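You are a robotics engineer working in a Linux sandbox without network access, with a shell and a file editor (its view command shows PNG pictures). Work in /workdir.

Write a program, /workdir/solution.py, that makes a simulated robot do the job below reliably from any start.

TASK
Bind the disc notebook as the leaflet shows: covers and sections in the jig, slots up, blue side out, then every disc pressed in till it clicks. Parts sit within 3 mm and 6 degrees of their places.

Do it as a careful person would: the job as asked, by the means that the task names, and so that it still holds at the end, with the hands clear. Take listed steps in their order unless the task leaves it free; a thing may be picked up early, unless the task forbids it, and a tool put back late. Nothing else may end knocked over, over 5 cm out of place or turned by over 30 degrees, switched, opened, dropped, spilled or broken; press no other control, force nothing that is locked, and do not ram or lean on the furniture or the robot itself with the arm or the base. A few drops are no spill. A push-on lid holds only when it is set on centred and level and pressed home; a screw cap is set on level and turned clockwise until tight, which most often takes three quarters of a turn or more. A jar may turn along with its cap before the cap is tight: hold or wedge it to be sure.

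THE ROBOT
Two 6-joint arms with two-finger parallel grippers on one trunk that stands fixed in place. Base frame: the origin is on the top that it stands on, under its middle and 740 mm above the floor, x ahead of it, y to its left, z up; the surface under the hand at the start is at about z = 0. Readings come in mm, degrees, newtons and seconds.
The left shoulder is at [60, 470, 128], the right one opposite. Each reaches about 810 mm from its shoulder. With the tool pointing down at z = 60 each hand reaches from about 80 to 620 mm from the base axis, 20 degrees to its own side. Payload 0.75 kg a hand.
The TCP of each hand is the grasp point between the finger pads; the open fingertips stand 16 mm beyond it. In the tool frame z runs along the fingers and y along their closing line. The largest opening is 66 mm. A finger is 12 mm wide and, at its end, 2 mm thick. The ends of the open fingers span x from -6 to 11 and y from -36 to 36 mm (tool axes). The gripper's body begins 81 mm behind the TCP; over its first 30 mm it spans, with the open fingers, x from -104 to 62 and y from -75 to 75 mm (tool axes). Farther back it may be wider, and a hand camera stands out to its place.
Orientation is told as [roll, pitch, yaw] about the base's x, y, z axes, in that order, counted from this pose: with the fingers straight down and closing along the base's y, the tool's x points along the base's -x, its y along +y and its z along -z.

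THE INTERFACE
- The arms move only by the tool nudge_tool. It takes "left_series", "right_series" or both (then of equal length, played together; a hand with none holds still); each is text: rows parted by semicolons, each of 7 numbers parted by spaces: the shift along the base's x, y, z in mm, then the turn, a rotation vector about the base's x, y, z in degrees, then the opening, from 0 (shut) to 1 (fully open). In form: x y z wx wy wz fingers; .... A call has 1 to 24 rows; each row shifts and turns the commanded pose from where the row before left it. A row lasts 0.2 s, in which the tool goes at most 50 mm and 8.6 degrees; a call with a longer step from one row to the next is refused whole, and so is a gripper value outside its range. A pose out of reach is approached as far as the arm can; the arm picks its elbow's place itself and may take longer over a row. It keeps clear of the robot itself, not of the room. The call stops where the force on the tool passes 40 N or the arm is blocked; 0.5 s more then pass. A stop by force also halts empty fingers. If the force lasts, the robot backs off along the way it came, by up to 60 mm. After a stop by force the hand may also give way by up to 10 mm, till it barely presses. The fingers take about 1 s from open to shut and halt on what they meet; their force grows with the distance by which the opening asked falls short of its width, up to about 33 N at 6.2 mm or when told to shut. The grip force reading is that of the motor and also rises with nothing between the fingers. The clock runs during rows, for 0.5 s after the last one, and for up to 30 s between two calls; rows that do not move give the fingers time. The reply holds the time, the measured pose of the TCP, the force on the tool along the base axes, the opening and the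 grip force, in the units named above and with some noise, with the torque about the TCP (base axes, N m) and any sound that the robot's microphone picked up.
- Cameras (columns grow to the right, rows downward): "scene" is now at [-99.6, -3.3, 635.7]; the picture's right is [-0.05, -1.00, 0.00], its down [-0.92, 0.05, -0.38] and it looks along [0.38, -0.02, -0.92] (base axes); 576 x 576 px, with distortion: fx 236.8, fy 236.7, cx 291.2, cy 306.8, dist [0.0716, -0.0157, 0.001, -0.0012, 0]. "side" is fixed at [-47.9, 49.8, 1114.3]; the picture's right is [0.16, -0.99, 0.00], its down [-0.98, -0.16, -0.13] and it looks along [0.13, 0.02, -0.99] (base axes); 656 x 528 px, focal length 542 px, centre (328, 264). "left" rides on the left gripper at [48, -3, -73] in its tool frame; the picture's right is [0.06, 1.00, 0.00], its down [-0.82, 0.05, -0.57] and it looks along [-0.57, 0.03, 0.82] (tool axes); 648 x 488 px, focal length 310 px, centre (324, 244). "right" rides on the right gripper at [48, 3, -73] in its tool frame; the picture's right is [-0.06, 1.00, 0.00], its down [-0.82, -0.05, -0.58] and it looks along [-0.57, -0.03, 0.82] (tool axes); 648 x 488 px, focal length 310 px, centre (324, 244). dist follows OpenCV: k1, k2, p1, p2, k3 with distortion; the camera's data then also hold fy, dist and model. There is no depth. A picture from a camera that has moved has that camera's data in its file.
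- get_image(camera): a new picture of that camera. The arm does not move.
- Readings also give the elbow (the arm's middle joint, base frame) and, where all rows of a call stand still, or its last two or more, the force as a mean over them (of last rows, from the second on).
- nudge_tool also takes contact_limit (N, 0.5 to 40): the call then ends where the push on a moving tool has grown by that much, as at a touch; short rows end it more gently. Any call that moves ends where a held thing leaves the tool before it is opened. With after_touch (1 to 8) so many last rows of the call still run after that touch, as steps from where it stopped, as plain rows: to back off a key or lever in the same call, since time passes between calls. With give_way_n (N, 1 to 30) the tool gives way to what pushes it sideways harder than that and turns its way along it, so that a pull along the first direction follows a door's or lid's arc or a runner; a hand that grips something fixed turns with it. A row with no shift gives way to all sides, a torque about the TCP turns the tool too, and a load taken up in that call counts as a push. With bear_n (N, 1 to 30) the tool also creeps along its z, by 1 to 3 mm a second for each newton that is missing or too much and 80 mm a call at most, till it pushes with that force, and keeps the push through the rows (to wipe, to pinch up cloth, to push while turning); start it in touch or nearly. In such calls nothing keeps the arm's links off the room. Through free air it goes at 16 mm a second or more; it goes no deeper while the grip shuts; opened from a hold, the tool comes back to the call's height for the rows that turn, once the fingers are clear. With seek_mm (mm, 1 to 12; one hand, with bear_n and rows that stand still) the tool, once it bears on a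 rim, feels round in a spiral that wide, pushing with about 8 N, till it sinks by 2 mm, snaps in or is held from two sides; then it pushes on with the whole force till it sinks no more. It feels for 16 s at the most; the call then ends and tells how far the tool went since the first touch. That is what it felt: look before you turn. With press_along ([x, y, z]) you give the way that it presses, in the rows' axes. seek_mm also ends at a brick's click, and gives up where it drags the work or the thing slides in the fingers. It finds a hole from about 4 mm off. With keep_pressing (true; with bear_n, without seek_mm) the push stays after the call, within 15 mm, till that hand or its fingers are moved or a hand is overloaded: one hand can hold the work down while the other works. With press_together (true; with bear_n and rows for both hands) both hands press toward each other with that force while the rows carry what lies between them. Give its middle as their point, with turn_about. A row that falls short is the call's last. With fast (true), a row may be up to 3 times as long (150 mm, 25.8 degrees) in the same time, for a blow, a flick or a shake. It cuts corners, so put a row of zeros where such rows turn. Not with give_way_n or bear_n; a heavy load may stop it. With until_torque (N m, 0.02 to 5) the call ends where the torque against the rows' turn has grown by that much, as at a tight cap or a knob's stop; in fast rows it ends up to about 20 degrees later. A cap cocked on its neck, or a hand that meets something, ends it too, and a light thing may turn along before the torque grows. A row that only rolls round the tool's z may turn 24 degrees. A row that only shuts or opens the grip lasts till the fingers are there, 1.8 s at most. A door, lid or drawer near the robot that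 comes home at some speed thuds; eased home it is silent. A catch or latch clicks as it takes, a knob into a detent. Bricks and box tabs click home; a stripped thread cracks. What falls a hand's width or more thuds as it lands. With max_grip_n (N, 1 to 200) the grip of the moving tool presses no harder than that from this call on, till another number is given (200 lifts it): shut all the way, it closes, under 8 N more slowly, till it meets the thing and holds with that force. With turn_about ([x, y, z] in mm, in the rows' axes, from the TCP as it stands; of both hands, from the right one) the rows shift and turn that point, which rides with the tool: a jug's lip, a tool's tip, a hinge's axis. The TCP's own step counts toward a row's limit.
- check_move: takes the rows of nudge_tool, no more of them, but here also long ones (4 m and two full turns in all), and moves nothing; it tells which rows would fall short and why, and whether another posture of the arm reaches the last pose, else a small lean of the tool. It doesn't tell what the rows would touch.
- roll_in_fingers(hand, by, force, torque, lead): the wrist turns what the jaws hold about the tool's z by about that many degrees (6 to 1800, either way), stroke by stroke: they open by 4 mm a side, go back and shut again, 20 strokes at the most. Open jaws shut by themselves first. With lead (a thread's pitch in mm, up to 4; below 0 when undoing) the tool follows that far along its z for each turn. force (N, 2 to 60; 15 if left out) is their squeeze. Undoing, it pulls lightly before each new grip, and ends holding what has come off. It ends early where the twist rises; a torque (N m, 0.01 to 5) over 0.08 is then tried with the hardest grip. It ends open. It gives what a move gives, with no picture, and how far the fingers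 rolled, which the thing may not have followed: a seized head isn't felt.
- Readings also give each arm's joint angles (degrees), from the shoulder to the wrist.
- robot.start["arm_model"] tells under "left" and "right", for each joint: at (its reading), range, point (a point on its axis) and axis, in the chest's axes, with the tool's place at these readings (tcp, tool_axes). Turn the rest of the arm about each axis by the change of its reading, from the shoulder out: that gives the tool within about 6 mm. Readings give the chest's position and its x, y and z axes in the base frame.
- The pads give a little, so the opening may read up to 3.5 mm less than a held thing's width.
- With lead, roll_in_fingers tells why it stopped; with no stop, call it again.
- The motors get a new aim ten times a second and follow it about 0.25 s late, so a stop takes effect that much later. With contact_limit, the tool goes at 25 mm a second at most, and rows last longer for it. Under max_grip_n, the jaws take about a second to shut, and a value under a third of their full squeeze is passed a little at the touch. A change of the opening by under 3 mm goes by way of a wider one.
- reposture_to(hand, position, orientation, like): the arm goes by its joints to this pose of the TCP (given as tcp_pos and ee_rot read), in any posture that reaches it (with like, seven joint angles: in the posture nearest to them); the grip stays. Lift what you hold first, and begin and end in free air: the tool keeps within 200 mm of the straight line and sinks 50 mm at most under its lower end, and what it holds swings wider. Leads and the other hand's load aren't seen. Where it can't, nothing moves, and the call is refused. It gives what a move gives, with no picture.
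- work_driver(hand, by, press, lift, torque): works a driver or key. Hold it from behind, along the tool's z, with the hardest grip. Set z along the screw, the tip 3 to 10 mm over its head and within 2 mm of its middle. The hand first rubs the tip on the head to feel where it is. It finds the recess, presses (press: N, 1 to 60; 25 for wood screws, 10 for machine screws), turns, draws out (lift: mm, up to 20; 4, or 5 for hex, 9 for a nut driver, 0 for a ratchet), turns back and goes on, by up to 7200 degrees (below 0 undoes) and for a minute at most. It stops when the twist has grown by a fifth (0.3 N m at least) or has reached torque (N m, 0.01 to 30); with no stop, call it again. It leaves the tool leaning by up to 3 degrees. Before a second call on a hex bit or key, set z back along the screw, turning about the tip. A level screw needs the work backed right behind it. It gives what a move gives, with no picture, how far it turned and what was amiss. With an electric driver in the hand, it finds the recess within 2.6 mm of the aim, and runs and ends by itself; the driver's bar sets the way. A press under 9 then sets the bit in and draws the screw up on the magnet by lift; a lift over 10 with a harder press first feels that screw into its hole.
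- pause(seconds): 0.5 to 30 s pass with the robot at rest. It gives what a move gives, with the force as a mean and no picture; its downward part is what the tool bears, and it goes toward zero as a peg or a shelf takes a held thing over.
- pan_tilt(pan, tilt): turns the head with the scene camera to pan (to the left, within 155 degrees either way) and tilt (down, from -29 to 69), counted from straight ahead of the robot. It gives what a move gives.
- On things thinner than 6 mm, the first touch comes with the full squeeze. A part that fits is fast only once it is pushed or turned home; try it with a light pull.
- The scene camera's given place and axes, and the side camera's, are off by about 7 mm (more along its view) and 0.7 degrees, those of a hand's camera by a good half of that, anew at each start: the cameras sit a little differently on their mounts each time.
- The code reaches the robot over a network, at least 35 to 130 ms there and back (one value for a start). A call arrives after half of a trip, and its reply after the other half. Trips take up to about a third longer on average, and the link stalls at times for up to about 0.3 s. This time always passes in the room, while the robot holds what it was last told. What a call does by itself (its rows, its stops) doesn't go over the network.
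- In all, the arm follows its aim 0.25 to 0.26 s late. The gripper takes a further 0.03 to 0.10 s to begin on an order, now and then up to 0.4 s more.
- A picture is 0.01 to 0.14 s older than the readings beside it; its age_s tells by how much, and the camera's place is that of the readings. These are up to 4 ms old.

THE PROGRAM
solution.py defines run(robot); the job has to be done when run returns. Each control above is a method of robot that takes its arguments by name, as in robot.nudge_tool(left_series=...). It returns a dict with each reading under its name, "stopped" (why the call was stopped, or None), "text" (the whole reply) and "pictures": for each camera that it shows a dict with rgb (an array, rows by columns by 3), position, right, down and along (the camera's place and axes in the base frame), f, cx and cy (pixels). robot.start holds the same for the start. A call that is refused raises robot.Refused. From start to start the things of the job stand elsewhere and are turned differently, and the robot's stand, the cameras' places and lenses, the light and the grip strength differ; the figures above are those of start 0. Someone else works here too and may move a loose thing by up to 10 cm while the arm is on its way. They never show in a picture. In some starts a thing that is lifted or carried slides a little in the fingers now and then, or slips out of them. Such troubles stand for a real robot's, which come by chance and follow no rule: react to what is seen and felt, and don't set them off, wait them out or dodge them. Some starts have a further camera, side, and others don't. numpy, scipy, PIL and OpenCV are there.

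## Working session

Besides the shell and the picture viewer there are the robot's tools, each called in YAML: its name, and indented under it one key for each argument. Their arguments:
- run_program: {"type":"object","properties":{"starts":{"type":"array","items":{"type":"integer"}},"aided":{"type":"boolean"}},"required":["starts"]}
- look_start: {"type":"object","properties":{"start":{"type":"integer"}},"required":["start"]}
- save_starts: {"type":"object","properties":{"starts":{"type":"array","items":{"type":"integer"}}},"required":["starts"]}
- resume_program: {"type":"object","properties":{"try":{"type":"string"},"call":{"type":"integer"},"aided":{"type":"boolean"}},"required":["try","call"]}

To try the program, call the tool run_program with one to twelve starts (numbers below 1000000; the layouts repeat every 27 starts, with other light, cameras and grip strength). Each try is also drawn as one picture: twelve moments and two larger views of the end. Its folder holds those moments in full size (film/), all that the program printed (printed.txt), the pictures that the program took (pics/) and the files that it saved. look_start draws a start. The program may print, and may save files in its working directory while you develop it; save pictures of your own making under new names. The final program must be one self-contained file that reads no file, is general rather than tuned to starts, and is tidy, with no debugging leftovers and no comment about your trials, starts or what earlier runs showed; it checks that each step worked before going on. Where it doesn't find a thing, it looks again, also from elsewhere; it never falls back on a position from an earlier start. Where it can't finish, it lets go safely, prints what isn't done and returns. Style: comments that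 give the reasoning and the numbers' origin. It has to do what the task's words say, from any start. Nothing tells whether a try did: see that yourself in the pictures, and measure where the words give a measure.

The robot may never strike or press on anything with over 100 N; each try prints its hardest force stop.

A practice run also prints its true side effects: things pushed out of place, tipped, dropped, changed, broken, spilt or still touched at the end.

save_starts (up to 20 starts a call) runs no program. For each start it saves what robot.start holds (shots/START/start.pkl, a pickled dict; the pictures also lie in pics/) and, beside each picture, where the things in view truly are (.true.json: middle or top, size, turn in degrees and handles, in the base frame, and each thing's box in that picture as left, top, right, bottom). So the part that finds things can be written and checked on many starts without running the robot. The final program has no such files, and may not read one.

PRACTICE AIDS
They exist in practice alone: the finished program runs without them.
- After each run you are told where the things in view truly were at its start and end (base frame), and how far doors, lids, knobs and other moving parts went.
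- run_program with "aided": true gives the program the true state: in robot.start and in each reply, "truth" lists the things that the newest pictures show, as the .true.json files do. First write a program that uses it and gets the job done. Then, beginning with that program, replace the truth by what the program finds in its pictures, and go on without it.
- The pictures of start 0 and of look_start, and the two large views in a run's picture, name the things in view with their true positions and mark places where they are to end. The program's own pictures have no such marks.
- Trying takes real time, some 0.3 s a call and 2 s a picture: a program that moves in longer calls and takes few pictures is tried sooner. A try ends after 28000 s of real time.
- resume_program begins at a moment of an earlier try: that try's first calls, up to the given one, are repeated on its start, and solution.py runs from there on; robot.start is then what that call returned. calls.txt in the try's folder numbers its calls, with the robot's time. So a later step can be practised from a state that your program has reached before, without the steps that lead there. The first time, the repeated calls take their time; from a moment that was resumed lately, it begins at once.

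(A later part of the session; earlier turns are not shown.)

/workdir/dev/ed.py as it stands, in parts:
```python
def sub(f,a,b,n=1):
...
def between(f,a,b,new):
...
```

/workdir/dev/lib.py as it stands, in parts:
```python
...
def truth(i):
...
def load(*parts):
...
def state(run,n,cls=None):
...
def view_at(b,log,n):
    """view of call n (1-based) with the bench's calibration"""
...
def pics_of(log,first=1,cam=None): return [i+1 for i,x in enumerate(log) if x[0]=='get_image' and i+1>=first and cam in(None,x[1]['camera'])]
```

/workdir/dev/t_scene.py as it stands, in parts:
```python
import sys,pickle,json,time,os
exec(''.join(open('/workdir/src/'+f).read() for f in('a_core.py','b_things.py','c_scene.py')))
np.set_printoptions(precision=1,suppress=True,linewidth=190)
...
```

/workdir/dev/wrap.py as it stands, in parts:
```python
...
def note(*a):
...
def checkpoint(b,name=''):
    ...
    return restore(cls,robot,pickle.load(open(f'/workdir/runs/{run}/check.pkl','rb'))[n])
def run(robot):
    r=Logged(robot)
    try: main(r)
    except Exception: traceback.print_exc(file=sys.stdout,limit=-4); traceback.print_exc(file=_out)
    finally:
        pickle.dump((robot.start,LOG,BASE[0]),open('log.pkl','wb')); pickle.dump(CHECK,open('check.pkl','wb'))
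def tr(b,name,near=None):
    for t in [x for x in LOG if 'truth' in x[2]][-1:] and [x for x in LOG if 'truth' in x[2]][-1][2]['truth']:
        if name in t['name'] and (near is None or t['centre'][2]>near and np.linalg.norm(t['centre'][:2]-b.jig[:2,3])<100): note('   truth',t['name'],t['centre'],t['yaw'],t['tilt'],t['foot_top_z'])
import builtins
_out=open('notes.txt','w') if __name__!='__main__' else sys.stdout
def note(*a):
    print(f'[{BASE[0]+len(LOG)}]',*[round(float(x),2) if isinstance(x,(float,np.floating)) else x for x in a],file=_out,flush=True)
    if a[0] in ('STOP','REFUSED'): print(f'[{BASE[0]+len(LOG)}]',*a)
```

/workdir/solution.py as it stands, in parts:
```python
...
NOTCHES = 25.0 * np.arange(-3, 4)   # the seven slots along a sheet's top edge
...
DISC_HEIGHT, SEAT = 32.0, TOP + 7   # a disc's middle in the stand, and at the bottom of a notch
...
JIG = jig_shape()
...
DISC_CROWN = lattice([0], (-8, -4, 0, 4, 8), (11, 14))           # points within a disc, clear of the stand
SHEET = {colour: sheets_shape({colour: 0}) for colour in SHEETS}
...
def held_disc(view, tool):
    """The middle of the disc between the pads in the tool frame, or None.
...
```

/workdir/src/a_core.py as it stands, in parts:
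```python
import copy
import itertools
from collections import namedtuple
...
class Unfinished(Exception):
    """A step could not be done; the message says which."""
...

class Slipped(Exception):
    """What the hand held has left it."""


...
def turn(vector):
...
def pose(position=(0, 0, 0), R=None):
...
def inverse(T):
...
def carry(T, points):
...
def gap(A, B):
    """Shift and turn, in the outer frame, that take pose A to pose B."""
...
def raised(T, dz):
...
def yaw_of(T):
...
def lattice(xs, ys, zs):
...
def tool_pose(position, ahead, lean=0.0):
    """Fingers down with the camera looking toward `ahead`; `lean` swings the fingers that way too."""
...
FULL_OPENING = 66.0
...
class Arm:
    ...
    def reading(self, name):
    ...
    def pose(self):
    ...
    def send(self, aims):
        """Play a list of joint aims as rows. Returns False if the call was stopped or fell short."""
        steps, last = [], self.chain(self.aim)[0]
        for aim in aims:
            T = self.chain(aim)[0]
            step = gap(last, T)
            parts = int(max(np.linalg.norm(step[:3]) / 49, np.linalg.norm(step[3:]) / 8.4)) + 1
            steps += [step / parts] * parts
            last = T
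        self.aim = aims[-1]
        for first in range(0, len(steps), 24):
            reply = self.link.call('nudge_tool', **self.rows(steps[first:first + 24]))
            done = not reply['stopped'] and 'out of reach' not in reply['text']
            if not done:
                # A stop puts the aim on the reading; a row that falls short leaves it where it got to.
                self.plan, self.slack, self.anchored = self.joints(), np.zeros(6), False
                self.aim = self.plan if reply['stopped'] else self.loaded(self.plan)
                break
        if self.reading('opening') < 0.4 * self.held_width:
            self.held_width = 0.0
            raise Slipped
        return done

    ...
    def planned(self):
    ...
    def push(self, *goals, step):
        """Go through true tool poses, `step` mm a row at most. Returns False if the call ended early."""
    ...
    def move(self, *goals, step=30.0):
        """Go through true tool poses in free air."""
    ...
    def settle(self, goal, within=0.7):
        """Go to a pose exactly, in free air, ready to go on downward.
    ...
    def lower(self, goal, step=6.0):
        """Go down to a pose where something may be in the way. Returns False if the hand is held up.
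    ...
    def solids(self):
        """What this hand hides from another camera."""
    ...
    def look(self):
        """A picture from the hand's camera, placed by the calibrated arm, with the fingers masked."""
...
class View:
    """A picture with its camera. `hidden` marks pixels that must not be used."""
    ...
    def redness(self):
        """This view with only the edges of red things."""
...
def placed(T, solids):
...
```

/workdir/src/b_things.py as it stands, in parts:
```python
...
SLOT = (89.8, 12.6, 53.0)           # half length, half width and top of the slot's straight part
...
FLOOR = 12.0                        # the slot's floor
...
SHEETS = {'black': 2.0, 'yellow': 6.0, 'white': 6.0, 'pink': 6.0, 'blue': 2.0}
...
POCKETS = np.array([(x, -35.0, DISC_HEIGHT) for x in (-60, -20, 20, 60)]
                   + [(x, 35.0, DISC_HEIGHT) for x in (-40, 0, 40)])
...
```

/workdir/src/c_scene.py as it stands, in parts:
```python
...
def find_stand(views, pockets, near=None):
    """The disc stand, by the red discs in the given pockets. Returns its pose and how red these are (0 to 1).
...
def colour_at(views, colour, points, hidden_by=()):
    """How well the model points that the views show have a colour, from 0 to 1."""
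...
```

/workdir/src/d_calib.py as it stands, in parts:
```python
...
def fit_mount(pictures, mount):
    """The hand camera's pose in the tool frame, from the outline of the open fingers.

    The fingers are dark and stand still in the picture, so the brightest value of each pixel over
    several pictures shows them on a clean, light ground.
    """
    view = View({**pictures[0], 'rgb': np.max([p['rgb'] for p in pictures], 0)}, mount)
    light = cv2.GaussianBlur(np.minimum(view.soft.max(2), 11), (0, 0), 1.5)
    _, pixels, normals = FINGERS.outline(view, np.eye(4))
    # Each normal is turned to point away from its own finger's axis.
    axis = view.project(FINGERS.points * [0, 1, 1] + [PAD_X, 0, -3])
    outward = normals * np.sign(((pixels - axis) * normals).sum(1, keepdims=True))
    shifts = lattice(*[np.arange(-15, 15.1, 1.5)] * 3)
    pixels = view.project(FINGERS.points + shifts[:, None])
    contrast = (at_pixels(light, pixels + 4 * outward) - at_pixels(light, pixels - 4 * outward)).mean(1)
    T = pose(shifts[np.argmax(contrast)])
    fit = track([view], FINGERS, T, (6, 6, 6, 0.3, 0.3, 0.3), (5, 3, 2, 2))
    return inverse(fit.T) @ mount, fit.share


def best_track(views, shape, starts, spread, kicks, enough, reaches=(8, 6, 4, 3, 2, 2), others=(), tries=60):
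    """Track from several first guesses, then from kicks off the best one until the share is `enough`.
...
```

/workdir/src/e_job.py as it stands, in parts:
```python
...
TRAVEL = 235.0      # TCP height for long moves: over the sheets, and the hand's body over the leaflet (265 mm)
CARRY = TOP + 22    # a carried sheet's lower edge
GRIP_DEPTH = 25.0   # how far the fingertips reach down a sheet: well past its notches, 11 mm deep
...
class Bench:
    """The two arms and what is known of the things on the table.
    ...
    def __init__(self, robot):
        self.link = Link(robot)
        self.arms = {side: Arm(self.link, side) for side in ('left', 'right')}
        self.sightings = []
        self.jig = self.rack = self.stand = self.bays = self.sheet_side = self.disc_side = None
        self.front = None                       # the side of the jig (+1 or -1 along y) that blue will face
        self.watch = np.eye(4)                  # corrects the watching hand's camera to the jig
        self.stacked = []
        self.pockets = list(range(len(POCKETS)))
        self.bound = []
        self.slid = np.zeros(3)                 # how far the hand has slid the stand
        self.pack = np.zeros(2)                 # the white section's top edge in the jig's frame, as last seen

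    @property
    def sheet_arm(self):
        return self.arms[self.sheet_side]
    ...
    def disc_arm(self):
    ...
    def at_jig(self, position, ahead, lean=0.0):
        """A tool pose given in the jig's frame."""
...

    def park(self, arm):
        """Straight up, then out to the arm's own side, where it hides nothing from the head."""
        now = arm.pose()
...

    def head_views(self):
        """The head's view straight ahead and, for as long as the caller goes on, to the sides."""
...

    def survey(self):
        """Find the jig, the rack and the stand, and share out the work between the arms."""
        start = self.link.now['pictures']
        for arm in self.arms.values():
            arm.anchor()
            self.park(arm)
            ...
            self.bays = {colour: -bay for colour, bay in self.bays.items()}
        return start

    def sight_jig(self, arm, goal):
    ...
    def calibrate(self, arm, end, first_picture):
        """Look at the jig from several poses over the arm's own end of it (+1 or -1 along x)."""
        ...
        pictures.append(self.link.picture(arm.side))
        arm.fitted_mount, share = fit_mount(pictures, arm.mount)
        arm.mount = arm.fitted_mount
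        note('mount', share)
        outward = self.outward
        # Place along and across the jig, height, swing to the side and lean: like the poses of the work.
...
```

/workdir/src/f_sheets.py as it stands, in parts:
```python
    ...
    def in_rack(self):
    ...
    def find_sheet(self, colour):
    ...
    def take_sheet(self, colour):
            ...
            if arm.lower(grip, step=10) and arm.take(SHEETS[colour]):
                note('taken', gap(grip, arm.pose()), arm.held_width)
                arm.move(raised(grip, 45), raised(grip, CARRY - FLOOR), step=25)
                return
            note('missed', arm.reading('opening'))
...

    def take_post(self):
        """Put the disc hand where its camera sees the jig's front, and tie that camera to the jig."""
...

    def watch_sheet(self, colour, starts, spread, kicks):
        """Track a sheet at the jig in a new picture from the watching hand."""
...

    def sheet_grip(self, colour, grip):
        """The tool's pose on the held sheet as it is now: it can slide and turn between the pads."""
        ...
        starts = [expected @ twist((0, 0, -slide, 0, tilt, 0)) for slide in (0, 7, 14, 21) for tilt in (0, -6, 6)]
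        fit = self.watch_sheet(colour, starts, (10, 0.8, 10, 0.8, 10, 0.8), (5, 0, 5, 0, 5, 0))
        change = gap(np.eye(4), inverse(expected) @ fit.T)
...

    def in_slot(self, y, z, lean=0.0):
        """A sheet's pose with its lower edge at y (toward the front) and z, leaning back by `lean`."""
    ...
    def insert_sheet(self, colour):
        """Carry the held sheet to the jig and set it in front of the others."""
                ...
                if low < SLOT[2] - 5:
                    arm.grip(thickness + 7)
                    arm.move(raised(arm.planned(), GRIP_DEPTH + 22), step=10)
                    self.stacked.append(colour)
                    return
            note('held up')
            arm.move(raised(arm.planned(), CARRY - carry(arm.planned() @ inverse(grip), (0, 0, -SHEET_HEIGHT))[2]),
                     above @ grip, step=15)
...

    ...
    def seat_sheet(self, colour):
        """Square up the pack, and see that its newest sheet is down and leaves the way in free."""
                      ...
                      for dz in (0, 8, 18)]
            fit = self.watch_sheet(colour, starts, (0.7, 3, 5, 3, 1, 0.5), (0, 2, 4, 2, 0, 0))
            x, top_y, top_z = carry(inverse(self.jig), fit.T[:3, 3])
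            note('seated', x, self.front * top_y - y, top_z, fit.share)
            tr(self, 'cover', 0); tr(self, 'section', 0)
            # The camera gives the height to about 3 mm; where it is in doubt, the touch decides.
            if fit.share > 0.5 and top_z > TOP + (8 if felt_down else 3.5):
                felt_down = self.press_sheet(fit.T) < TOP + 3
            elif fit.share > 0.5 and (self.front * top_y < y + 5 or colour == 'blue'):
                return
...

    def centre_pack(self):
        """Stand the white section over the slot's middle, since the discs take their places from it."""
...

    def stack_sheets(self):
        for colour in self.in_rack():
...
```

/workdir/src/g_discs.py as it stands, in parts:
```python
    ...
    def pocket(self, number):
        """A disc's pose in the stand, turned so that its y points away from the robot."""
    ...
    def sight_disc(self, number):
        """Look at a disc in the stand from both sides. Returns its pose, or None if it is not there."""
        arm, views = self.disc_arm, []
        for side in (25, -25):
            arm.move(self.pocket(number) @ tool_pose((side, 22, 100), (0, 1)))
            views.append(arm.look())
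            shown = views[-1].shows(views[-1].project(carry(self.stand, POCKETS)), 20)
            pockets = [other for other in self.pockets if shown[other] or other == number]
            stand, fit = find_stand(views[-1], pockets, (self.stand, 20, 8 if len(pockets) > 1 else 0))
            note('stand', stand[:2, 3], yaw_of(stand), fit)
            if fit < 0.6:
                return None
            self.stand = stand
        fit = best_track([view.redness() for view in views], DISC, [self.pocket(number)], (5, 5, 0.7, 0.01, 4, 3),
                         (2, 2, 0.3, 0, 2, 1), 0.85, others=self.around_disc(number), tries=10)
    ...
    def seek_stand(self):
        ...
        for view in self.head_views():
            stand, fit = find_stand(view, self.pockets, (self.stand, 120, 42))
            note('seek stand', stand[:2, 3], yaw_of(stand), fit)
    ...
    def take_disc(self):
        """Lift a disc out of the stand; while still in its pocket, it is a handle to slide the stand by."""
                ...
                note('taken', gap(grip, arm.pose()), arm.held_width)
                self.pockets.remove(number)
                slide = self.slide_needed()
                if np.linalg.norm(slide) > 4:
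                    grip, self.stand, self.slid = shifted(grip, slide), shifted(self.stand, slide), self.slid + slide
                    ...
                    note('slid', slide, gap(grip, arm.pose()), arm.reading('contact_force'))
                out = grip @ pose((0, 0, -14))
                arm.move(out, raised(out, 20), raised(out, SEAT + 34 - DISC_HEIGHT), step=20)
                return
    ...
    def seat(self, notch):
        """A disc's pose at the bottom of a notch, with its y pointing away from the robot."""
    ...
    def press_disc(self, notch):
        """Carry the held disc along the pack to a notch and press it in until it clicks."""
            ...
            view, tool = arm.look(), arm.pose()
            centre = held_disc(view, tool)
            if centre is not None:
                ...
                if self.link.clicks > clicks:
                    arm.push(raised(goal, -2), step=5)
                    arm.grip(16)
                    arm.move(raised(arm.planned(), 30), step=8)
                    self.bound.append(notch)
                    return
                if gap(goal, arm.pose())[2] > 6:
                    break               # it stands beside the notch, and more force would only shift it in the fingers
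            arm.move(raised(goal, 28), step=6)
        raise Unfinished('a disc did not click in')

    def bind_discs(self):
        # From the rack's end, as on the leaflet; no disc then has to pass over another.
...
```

```bash
cd /workdir; sed -i 's/22\*np/36*np/g; s/(g,28,8/(g,48,8/' dev/t_stand.py; python3 dev/t_stand.py; ls shots | wc -l; cat > /tmp/a.py <<'E'
exec(open('/workdir/dev/lib.py').read())
for i in sorted(map(int,os.listdir('shots'))):
    st=pickle.load(open(f'/workdir/shots/{i}/start.pkl','rb')); v=View(st['pictures']['scene']); t1=time.time()
    S,fit=find_stand([v],list(range(7))); t2=time.time()
    D=np.array([t['centre'] for t in truth(i) if t['name']=='binding disc']); P=carry(S,POCKETS)
    e=np.linalg.norm(P[:,None]-D[None],axis=2).min(1)
    print(i,'%.2f/%.0f(%d) %.1fs'%(fit,e.max(),len(D),t2-t1),end=' | ')
E
python3 /tmp/a.py
```

```text
021_start10 ['13/0.98', '12/0.96', '15/0.97', '12/0.95', '14/0.97', '11/0.98', '13/0.97'] 0.07
021_start11 ['6/0.93', '4/0.96', '6/0.93', '4/0.97', '7/0.94', '7/0.92', '4/0.96'] 0.07
021_start14 ['10/0.97', '8/0.93', '8/0.97', '9/0.94', '10/0.97', '7/0.97', '7/0.97'] 0.06
021_start15 ['5/0.95', '8/0.93', '8/0.98', '7/0.92', '11/0.98', '7/0.96', '2/0.96'] 0.07
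021_start16 ['9/0.98', '10/0.95', '10/0.98', '10/0.95', '14/0.98', '11/0.98', '10/0.97'] 0.07
021_start2 ['9/0.98', '8/0.94', '8/0.97', '8/0.95', '15/0.97', '9/0.97', '6/0.96'] 0.06
021_start4 ['6/0.97', '7/0.98', '6/0.96', '14/0.98', '7/0.97', '12/0.94', '7/0.97'] 0.07
021_start5 ['1/0.95'] 0.12
021_start6 ['7/0.95', '5/0.97', '5/0.96', '5/0.97', '3/0.97', '4/0.96', '3/0.97'] 0.06
021_start7 ['4/0.97', '3/0.94', '8/0.97', '4/0.92', '5/0.97', '5/0.96', '3/0.97'] 0.07
021_start8 ['6/0.93', '8/0.96', '7/0.94', '7/0.94', '12/0.98', '10/0.97', '7/0.95'] 0.06
021_start9 ['4/0.97', '1/0.93', '2/0.97', '1/0.92', '5/0.96', '4/0.95', '2/0.95'] 0.07
27
0 1.00/7(7) 0.2s | 1 0.99/23(7) 0.2s | 2 0.99/6(7) 0.2s | 3 0.99/3(7) 0.2s | 4 0.99/17(7) 0.2s | 5 0.99/14(7) 0.2s | 6 1.00/10(7) 0.2s | 7 0.98/10(7) 0.2s | 8 0.99/6(7) 0.2s | 9 0.97/12(7) 0.2s | 10 0.99/8(7) 0.2s | 11 1.00/6(7) 0.2s | 12 1.00/18(7) 0.2s | 13 0.99/12(7) 0.2s | 14 0.99/10(7) 0.2s | 15 0.99/16(7) 0.2s | 16 0.99/9(7) 0.2s | 17 0.99/20(7) 0.2s | 18 0.99/16(7) 0.2s | 19 1.00/5(7) 0.2s | 20 0.99/4(7) 0.2s | 21 0.99/16(7) 0.2s | 22 1.00/13(7) 0.2s | 23 0.99/7(7) 0.2s | 24 1.00/2(7) 0.2s | 25 0.98/13(7) 0.2s | 26 1.00/5(7) 0.2s | 
```

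```bash
cd /workdir; cat > /tmp/a.py <<'E'
exec(open('/workdir/dev/lib.py').read())
names={}
for i in range(27):
    for t in truth(i):
        names.setdefault(t['name'],[]).append((i,t['centre'],t['size']))
for k,v in names.items():
    c=np.array([x[1] for x in v]); print(k,len(v),v[0][2],c.min(0),c.max(0))
# face colour check offline
import re
for d in sorted(glob.glob('runs/021_*')):
    run=d.split('/')[1]
    ck=pickle.load(open(d+'/check.pkl','rb')); st,log=load(run); out=[]
    for k,n in enumerate(sorted(ck)[1:6]):
        b=state(run,n); p=[x for x in pics_of(log,1,b.disc_side) if x<=n][-1]
        v=view_at(b,log,p); v.T=b.watch@v.T
        pack=sum(SHEETS[c] for c in b.stacked)
        face=carry(b.in_slot(pack-SLOT[1]+1,FLOOR),lattice(np.arange(-70,71,10),[0],(-18,-26,-34)))
        cs=list(SHEETS)
        out.append('%s %.2f/%.2f'%(cs[k],colour_at([v],cs[k],face),colour_at([v],cs[(k+1)%5],face)))
    print(run,out)
E
python3 /tmp/a.py
```

```text
Traceback (most recent call last):
  File "/tmp/a.py", line 5, in <module>
    names.setdefault(t['name'],[]).append((i,t['centre'],t['size']))
                                                         ~^^^^^^^^
KeyError: 'size'
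```

```bash
cd /workdir; python3 -c "
exec(open('/workdir/dev/lib.py').read())
print(truth(0)[0])"; sed -i "s/t\['size'\]/[t.get(k) for k in t if 'size' in k or 'foot' in k]/" /tmp/a.py; python3 /tmp/a.py
```

```text
{'name': 'black back cover', 'centre': [48.0, 201.0, 62.0], 'size': [178.0, 2.0, 100.0], 'yaw': -86.0, 'tilt': 2, 'foot_top_z': [12.0, 112.0]}
black back cover 27 [[178.0, 2.0, 100.0], [12.0, 112.0]] [  36.00 -234.00   62.00] [165.00 282.00  62.00]
yellow leaf section 27 [[178.0, 6.0, 100.0], [12.0, 112.0]] [  81.00 -239.00   62.00] [211.00 273.00  62.00]
white leaf section 27 [[178.0, 6.0, 100.0], [12.0, 112.0]] [  13.00 -250.00   62.00] [301.00 291.00  62.00]
pink leaf section 27 [[178.0, 6.0, 100.0], [12.0, 112.0]] [  -7.00 -229.00   62.00] [192.00 276.00  62.00]
blue front cover 27 [[178.0, 2.0, 100.0], [12.0, 112.0]] [  57.00 -245.00   62.00] [257.00 280.00  62.00]
binding disc 189 [[5.0, 36.0, 36.0], [13.0, 51.0]] [ -35.00 -378.00   32.00] [301.00 362.00  32.00]
disc notebook leaflet 23 [[420.0, 193.0, 265.0], [0.0, 265.0]] [ 374.00 -167.00  133.00] [476.00  89.00 133.00]
disc stand 23 [[170.0, 124.0, 22.0], [0.0, 22.0]] [  52.00 -329.00   11.00] [255.00 302.00  11.00]
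pen pot 6 [[80.0, 80.0, 98.0], [0.0, 98.0]] [460.00 470.00  49.00] [560.00 520.00  49.00]
left clip 24 [] [ 440.00 -453.00   64.00] [ 540.00 -403.00   64.00]
box lid 4 [[191.0, 111.0, 6.0], [75.0, 81.0]] [ 460.00 -550.00   78.00] [ 510.00 -500.00   78.00]
sheet rack 22 [[140.0, 230.0, 42.0], [0.0, 42.0]] [  81.00 -239.00   21.00] [211.00 268.00  21.00]
clip box 3 [[187.0, 107.0, 75.0], [0.0, 75.0]] [ 460.00 -550.00   38.00] [ 510.00 -500.00   38.00]
right clip 1 [] [ 531.00 -597.00   64.00] [ 531.00 -597.00   64.00]
021_start10 ['black 1.00/0.00', 'yellow 0.98/0.00', 'white 1.00/0.00', 'pink 1.00/0.00', 'blue 0.91/0.00']
021_start11 ['black 1.00/0.00', 'yellow 0.98/0.00', 'white 1.00/0.00', 'pink 1.00/0.00', 'blue 0.91/0.00']
021_start14 ['black 1.00/0.00', 'yellow 1.00/0.00', 'white 1.00/0.00', 'pink 1.00/0.00', 'blue 0.94/0.00']
021_start15 ['black 1.00/0.00', 'yellow 0.99/0.00', 'white 1.00/0.00', 'pink 1.00/0.00', 'blue 0.91/0.00']
021_start16 ['black 1.00/0.00', 'yellow 0.98/0.00', 'white 1.00/0.00', 'pink 1.00/0.00', 'blue 0.91/0.00']
021_start2 ['black 1.00/0.00', 'yellow 0.98/0.00', 'white 1.00/0.00', 'pink 1.00/0.00', 'blue 0.91/0.00']
021_start4 ['black 1.00/0.00', 'yellow 1.00/0.00', 'white 1.00/0.00', 'pink 1.00/0.00', 'blue 0.91/0.00']
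021_start5 ['black 1.00/0.00', 'yellow 0.99/0.00', 'white 1.00/0.00', 'pink 1.00/0.00', 'blue 0.91/0.00']
021_start6 ['black 1.00/0.00', 'yellow 0.99/0.00', 'white 1.00/0.00', 'pink 1.00/0.00', 'blue 0.91/0.00']
021_start7 ['black 1.00/0.00', 'yellow 1.00/0.00', 'white 1.00/0.00', 'pink 1.00/0.00', 'blue 0.91/0.00']
021_start8 ['black 1.00/0.00', 'yellow 0.99/0.00', 'white 1.00/0.00', 'pink 1.00/0.00', 'blue 0.93/0.00']
021_start9 ['black 1.00/0.00', 'yellow 0.98/0.00', 'white 1.00/0.00', 'pink 1.00/0.00', 'blue 0.91/0.00']
```

```bash
cd /workdir; cp -r src /tmp/src_021; cat > /tmp/e.py <<'E'
exec(open('/workdir/dev/ed.py').read())
sub('a_core.py','class Slipped(Exception):','class Slipped(Unfinished):')
sub('a_core.py',"            raise Slipped\n","            raise Slipped(f'a part slipped out of the {self.side} hand')\n")
# bench
sub('e_job.py','''        self.pack = np.zeros(2)                 # the white section's top edge in the jig's frame, as last seen
''','''        self.pack = np.zeros(2)                 # the white section's top edge in the jig's frame, as last seen
        self.source = None                      # the tool's pose where the held part was taken, and the lift that frees it
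        self.last_pocket = None
''')
between('e_job.py','    def park(self, arm):','    def head_views','''    def rise(self, arm):
        """Straight up, until the hand and what it holds are above the sheets."""
        arm.move(raised(arm.planned(), max(TRAVEL - 12 - arm.planned()[2, 3], 0)), step=20)

    def park(self, arm):
        """Up, then out to the arm's own side, where it hides nothing from the head."""
        if arm.planned()[2, 3] < TRAVEL - 20:
            self.rise(arm)
        arm.move(tool_pose((260, 440 if arm.side == 'left' else -440, TRAVEL + 30), (1, 0)), step=45)

''')
# sheets
sub('f_sheets.py','''                note('taken', gap(grip, arm.pose()), arm.held_width)
''','''                note('taken', gap(grip, arm.pose()), arm.held_width)
                self.source = grip, CARRY - FLOOR
''')
between('f_sheets.py','    def watch_sheet(','    def sheet_grip(','''    def watching(self):
        view = self.disc_arm.look()
        view.T = self.watch @ view.T
        return view

    def watch_sheet(self, view, colour, starts, spread, kicks):
        """Track a sheet at the jig in a picture from the watching hand."""
        return best_track([view], SHEET[colour], starts, spread, kicks, 0.85, tries=25,
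                          others=self.sheet_arm.solids()[:2] + placed(self.jig, JIG.solids))

    def shows_face(self, view, colour):
        """Whether the foremost sheet in the jig has this colour, judged above the jig's wall."""
        face = lattice(np.arange(-70, 71, 10), [0], (-18, -26, -34))
        return colour_at([view], colour, carry(self.in_slot(0, FLOOR), face)) > 0.5

''')
sub('f_sheets.py',"fit = self.watch_sheet(colour, starts, (10, 0.8,","fit = self.watch_sheet(self.watching(), colour, starts, (10, 0.8,")
sub('f_sheets.py','''                    arm.grip(thickness + 7)
                    arm.move(raised(arm.planned(), GRIP_DEPTH + 22), step=10)
                    self.stacked.append(colour)
''','''                    self.stacked.append(colour)
                    arm.grip(thickness + 7)
                    arm.move(raised(arm.planned(), GRIP_DEPTH + 22), step=10)
''')
sub('f_sheets.py','''            fit = self.watch_sheet(colour, starts, (0.7, 3, 5, 3, 1, 0.5), (0, 2, 4, 2, 0, 0))
''','''            view = self.watching()
            fit = self.watch_sheet(view, colour, starts, (0.7, 3, 5, 3, 1, 0.5), (0, 2, 4, 2, 0, 0))
            seen = fit.share > 0.5 and self.shows_face(view, colour)
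''')
sub('f_sheets.py',"note('seated', x, self.front * top_y - y, top_z, fit.share)","note('seated', x, self.front * top_y - y, top_z, fit.share, seen)")
sub('f_sheets.py',"x, top_y, top_z = carry(inverse(self.jig), fit.T[:3, 3])","_, top_y, top_z = carry(inverse(self.jig), fit.T[:3, 3])")
sub('f_sheets.py',"note('seated', x,","note('seated',")
sub('f_sheets.py',"if fit.share > 0.5 and top_z","if seen and top_z")
sub('f_sheets.py',"elif fit.share > 0.5 and (self.front","elif seen and (self.front")
between('f_sheets.py','    def stack_sheets(',None,'''    def place_sheet(self, colour):
        """Bring a sheet from the rack into the jig, starting afresh if the hand is stopped or loses it."""
        arm = self.sheet_arm
        for _ in range(4):
            try:
                if not arm.held_width:
                    self.take_sheet(colour)
                self.insert_sheet(colour)
            except Blocked:
                note('blocked')
                self.rise(arm)
            except Slipped:
                note('slipped')
                # It falls straight down: into the jig, or back into its bay, where the next try looks for it.
                self.rise(arm)
                if self.shows_face(self.watching(), colour):
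                    self.stacked.append(colour)
            if colour in self.stacked:
                return
        raise Unfinished(f'the {colour} sheet could not be brought into the jig')

    def stack_sheets(self):
        if self.front is None:
            self.find_sheet(next(iter(SHEETS)))     # this also tells which way the blue side faces
            self.take_post()
        for colour in self.in_rack():
            self.place_sheet(colour)
            self.seat_sheet(colour)
            checkpoint(self, colour)
        self.centre_pack()
        self.park(self.sheet_arm)
        checkpoint(self, 'centred')
''')
# discs
between('g_discs.py','''        for side in (25, -25):''','''        fit = best_track([view.redness()''','''        for side in (25, -25):
            arm.move(self.pocket(number) @ tool_pose((side, 22, 100), (0, 1)))
            views.append(arm.look())
        # A single disc says too little about the stand's turn.
        stand, red = find_stand(views, self.pockets, (self.stand, 40, 12 if len(self.pockets) > 1 else 0))
        note('stand', stand[:2, 3], yaw_of(stand), red)
        if red < 0.6:
            return None
        self.stand = stand
''')
sub('g_discs.py','find_stand(view, self.pockets, (self.stand, 120, 42))','find_stand([view], self.pockets, (self.stand, 120, 42))')
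sub('g_discs.py','''                self.pockets.remove(number)
''','''                self.pockets.remove(number)
                self.last_pocket = number
''')
sub('g_discs.py','''                out = grip @ pose((0, 0, -14))
''','''                self.source, out = (grip, 45), grip @ pose((0, 0, -14))
''')
sub('g_discs.py','held_disc(view, tool)','held_disc(view, tool, inverse(grip)[:3, 3])')
sub('g_discs.py','''                    arm.push(raised(goal, -2), step=5)
                    arm.grip(16)
                    arm.move(raised(arm.planned(), 30), step=8)
                    self.bound.append(notch)
''','''                    self.bound.append(notch)
                    arm.push(raised(goal, -2), step=5)
                    arm.grip(16)
                    arm.move(raised(arm.planned(), 30), step=8)
                    arm.move(self.at_jig((-140, 0, SEAT + 50), (0, self.outward)), step=35)
''')
between('g_discs.py','    def bind_discs(',None,'''    def place_disc(self, notch):
        """Bring a disc from the stand into a notch, starting afresh if the hand is stopped or loses it."""
        arm = self.disc_arm
        for _ in range(4):
            try:
                if not arm.held_width:
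                    self.take_disc()
                self.press_disc(notch)
            except Blocked:
                note('blocked')
                self.rise(arm)
            except Slipped:
                note('slipped')
                self.rise(arm)
                if notch not in self.bound:
                    self.pockets.append(self.last_pocket)
                    arm.opening = FULL_OPENING
                    if self.sight_disc(self.last_pocket) is None:
                        self.pockets.pop()
            if notch in self.bound or not (self.pockets or arm.held_width):
                return
        raise Unfinished('a disc could not be brought into its notch')

    def bind_discs(self):
        # From the rack's end, as on the leaflet; no disc then has to pass over another.
        self.disc_arm.move(raised(self.disc_arm.planned(), 70))
        for notch in NOTCHES[::-1]:
            if self.pockets and notch not in self.bound:
                self.place_disc(notch)
                checkpoint(self, f'disc {len(self.bound)}')

    def check_discs(self):
        """Look from two sides that every disc that clicked is still in its notch."""
        views = []
        self.disc_arm.opening = FULL_OPENING
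        for along in (-40, 40):
            self.disc_arm.move(self.at_jig((along, 0, 200), (0, self.outward)))
            views.append(self.disc_arm.look())
        note('check', np.array([colour_at(views, 'red', carry(self.seat(notch), DISC_CROWN)) for notch in NOTCHES]))
        self.bound = [notch for notch in self.bound if colour_at(views, 'red', carry(self.seat(notch), DISC_CROWN)) > 0.4]
        if len(self.bound) < len(NOTCHES):
            raise Unfinished('a disc is missing')

    # ------------------------------------------------------------- the whole

    def bind(self):
        start = self.link.now['pictures']
        self.survey()
        self.calibrate(self.sheet_arm, 1, start[self.sheet_side])
        self.calibrate(self.disc_arm, -1, start[self.disc_side])
        checkpoint(self, 'calibrated')
        self.stack_sheets()
        self.bind_discs()
        self.check_discs()

    def put_back(self, arm):
        """Set the held part down where it was taken."""
        grip, lift = self.source
        self.rise(arm)
        arm.move(raised(grip, arm.planned()[2, 3] - grip[2, 3]), step=25)
        arm.settle(raised(grip, lift), 1.0)
        arm.lower(grip)

    def withdraw(self):
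        """Leave both hands empty and clear of the work."""
        for arm in self.arms.values():
            if arm.held_width:
                with contextlib.suppress(Unfinished, self.link.robot.Refused):
                    self.put_back(arm)
            with contextlib.suppress(Unfinished, self.link.robot.Refused):
                if arm.opening == 0:
                    arm.grip(arm.reading('opening') + 10)
                self.park(arm)
''')
sub('e_job.py',"        start = self.link.now['pictures']\n","")
sub('e_job.py',"        return start\n","")
sub('a_core.py','import copy\n','import contextlib\nimport copy\n')
sub('e_job.py','''        arm.fitted_mount, share = fit_mount(pictures, arm.mount)
        arm.mount = arm.fitted_mount
        note('mount', share)
''','''        arm.mount = arm.fitted_mount = fit_mount(pictures, arm.mount)
''')
sub('d_calib.py',"    return inverse(fit.T) @ mount, fit.share","    note('mount', fit.share)\n    return inverse(fit.T) @ mount")
open('/workdir/src/z_run.py','w').write('''

def run(robot):
    bench = Bench(robot)
    try:
        bench.bind()
    except (Unfinished, robot.Refused) as trouble:
        print(f'Not done: {trouble}. Sheets not in the jig: {", ".join(bench.in_rack()) or "none"}; '
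              f'discs not pressed in: {len(NOTCHES) - len(bench.bound)}.')
    else:
        print('The notebook is bound: five sheets in order, blue side out, and seven discs clicked in.')
    finally:
        bench.withdraw()
''')
E
python3 /tmp/e.py
cat > dev/m1.py <<'E'
def main(robot):
    final_run(robot)
E
cat > dev/mk.sh <<'E'
#!/bin/bash
# usage: mk.sh main.py  -> development build in solution.py
cd /workdir; (cat src/[a-y]_*.py; sed 's/^def run(/def final_run(/' src/z_run.py; cat dev/wrap.py $1) > solution.py; python3 -m py_compile solution.py
E
cat > dev/final.py <<'E'
"""Build the final solution.py: the sources without their development lines."""
import glob,re,ast,py_compile
text=''.join(open(f).read() for f in sorted(glob.glob('/workdir/src/[a-z]_*.py')))
drop=set()
for node in ast.walk(ast.parse(text)):
    if isinstance(node,ast.Expr) and isinstance(node.value,ast.Call) and getattr(node.value.func,'id','') in('note','tr','checkpoint'):
        drop|=set(range(node.lineno,node.end_lineno+1))
text=''.join(l for k,l in enumerate(text.splitlines(True),1) if k not in drop)
open('/workdir/solution.py','w').write(text); py_compile.compile('/workdir/solution.py',doraise=True)
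print(len(text.splitlines()),'lines; longest',max(map(len,text.splitlines())))
E
python3 dev/final.py; python3 -m pyflakes solution.py; dev/mk.sh dev/m1.py
```

```text
1610 lines; longest 124
python3.13: No module named pyflakes
```

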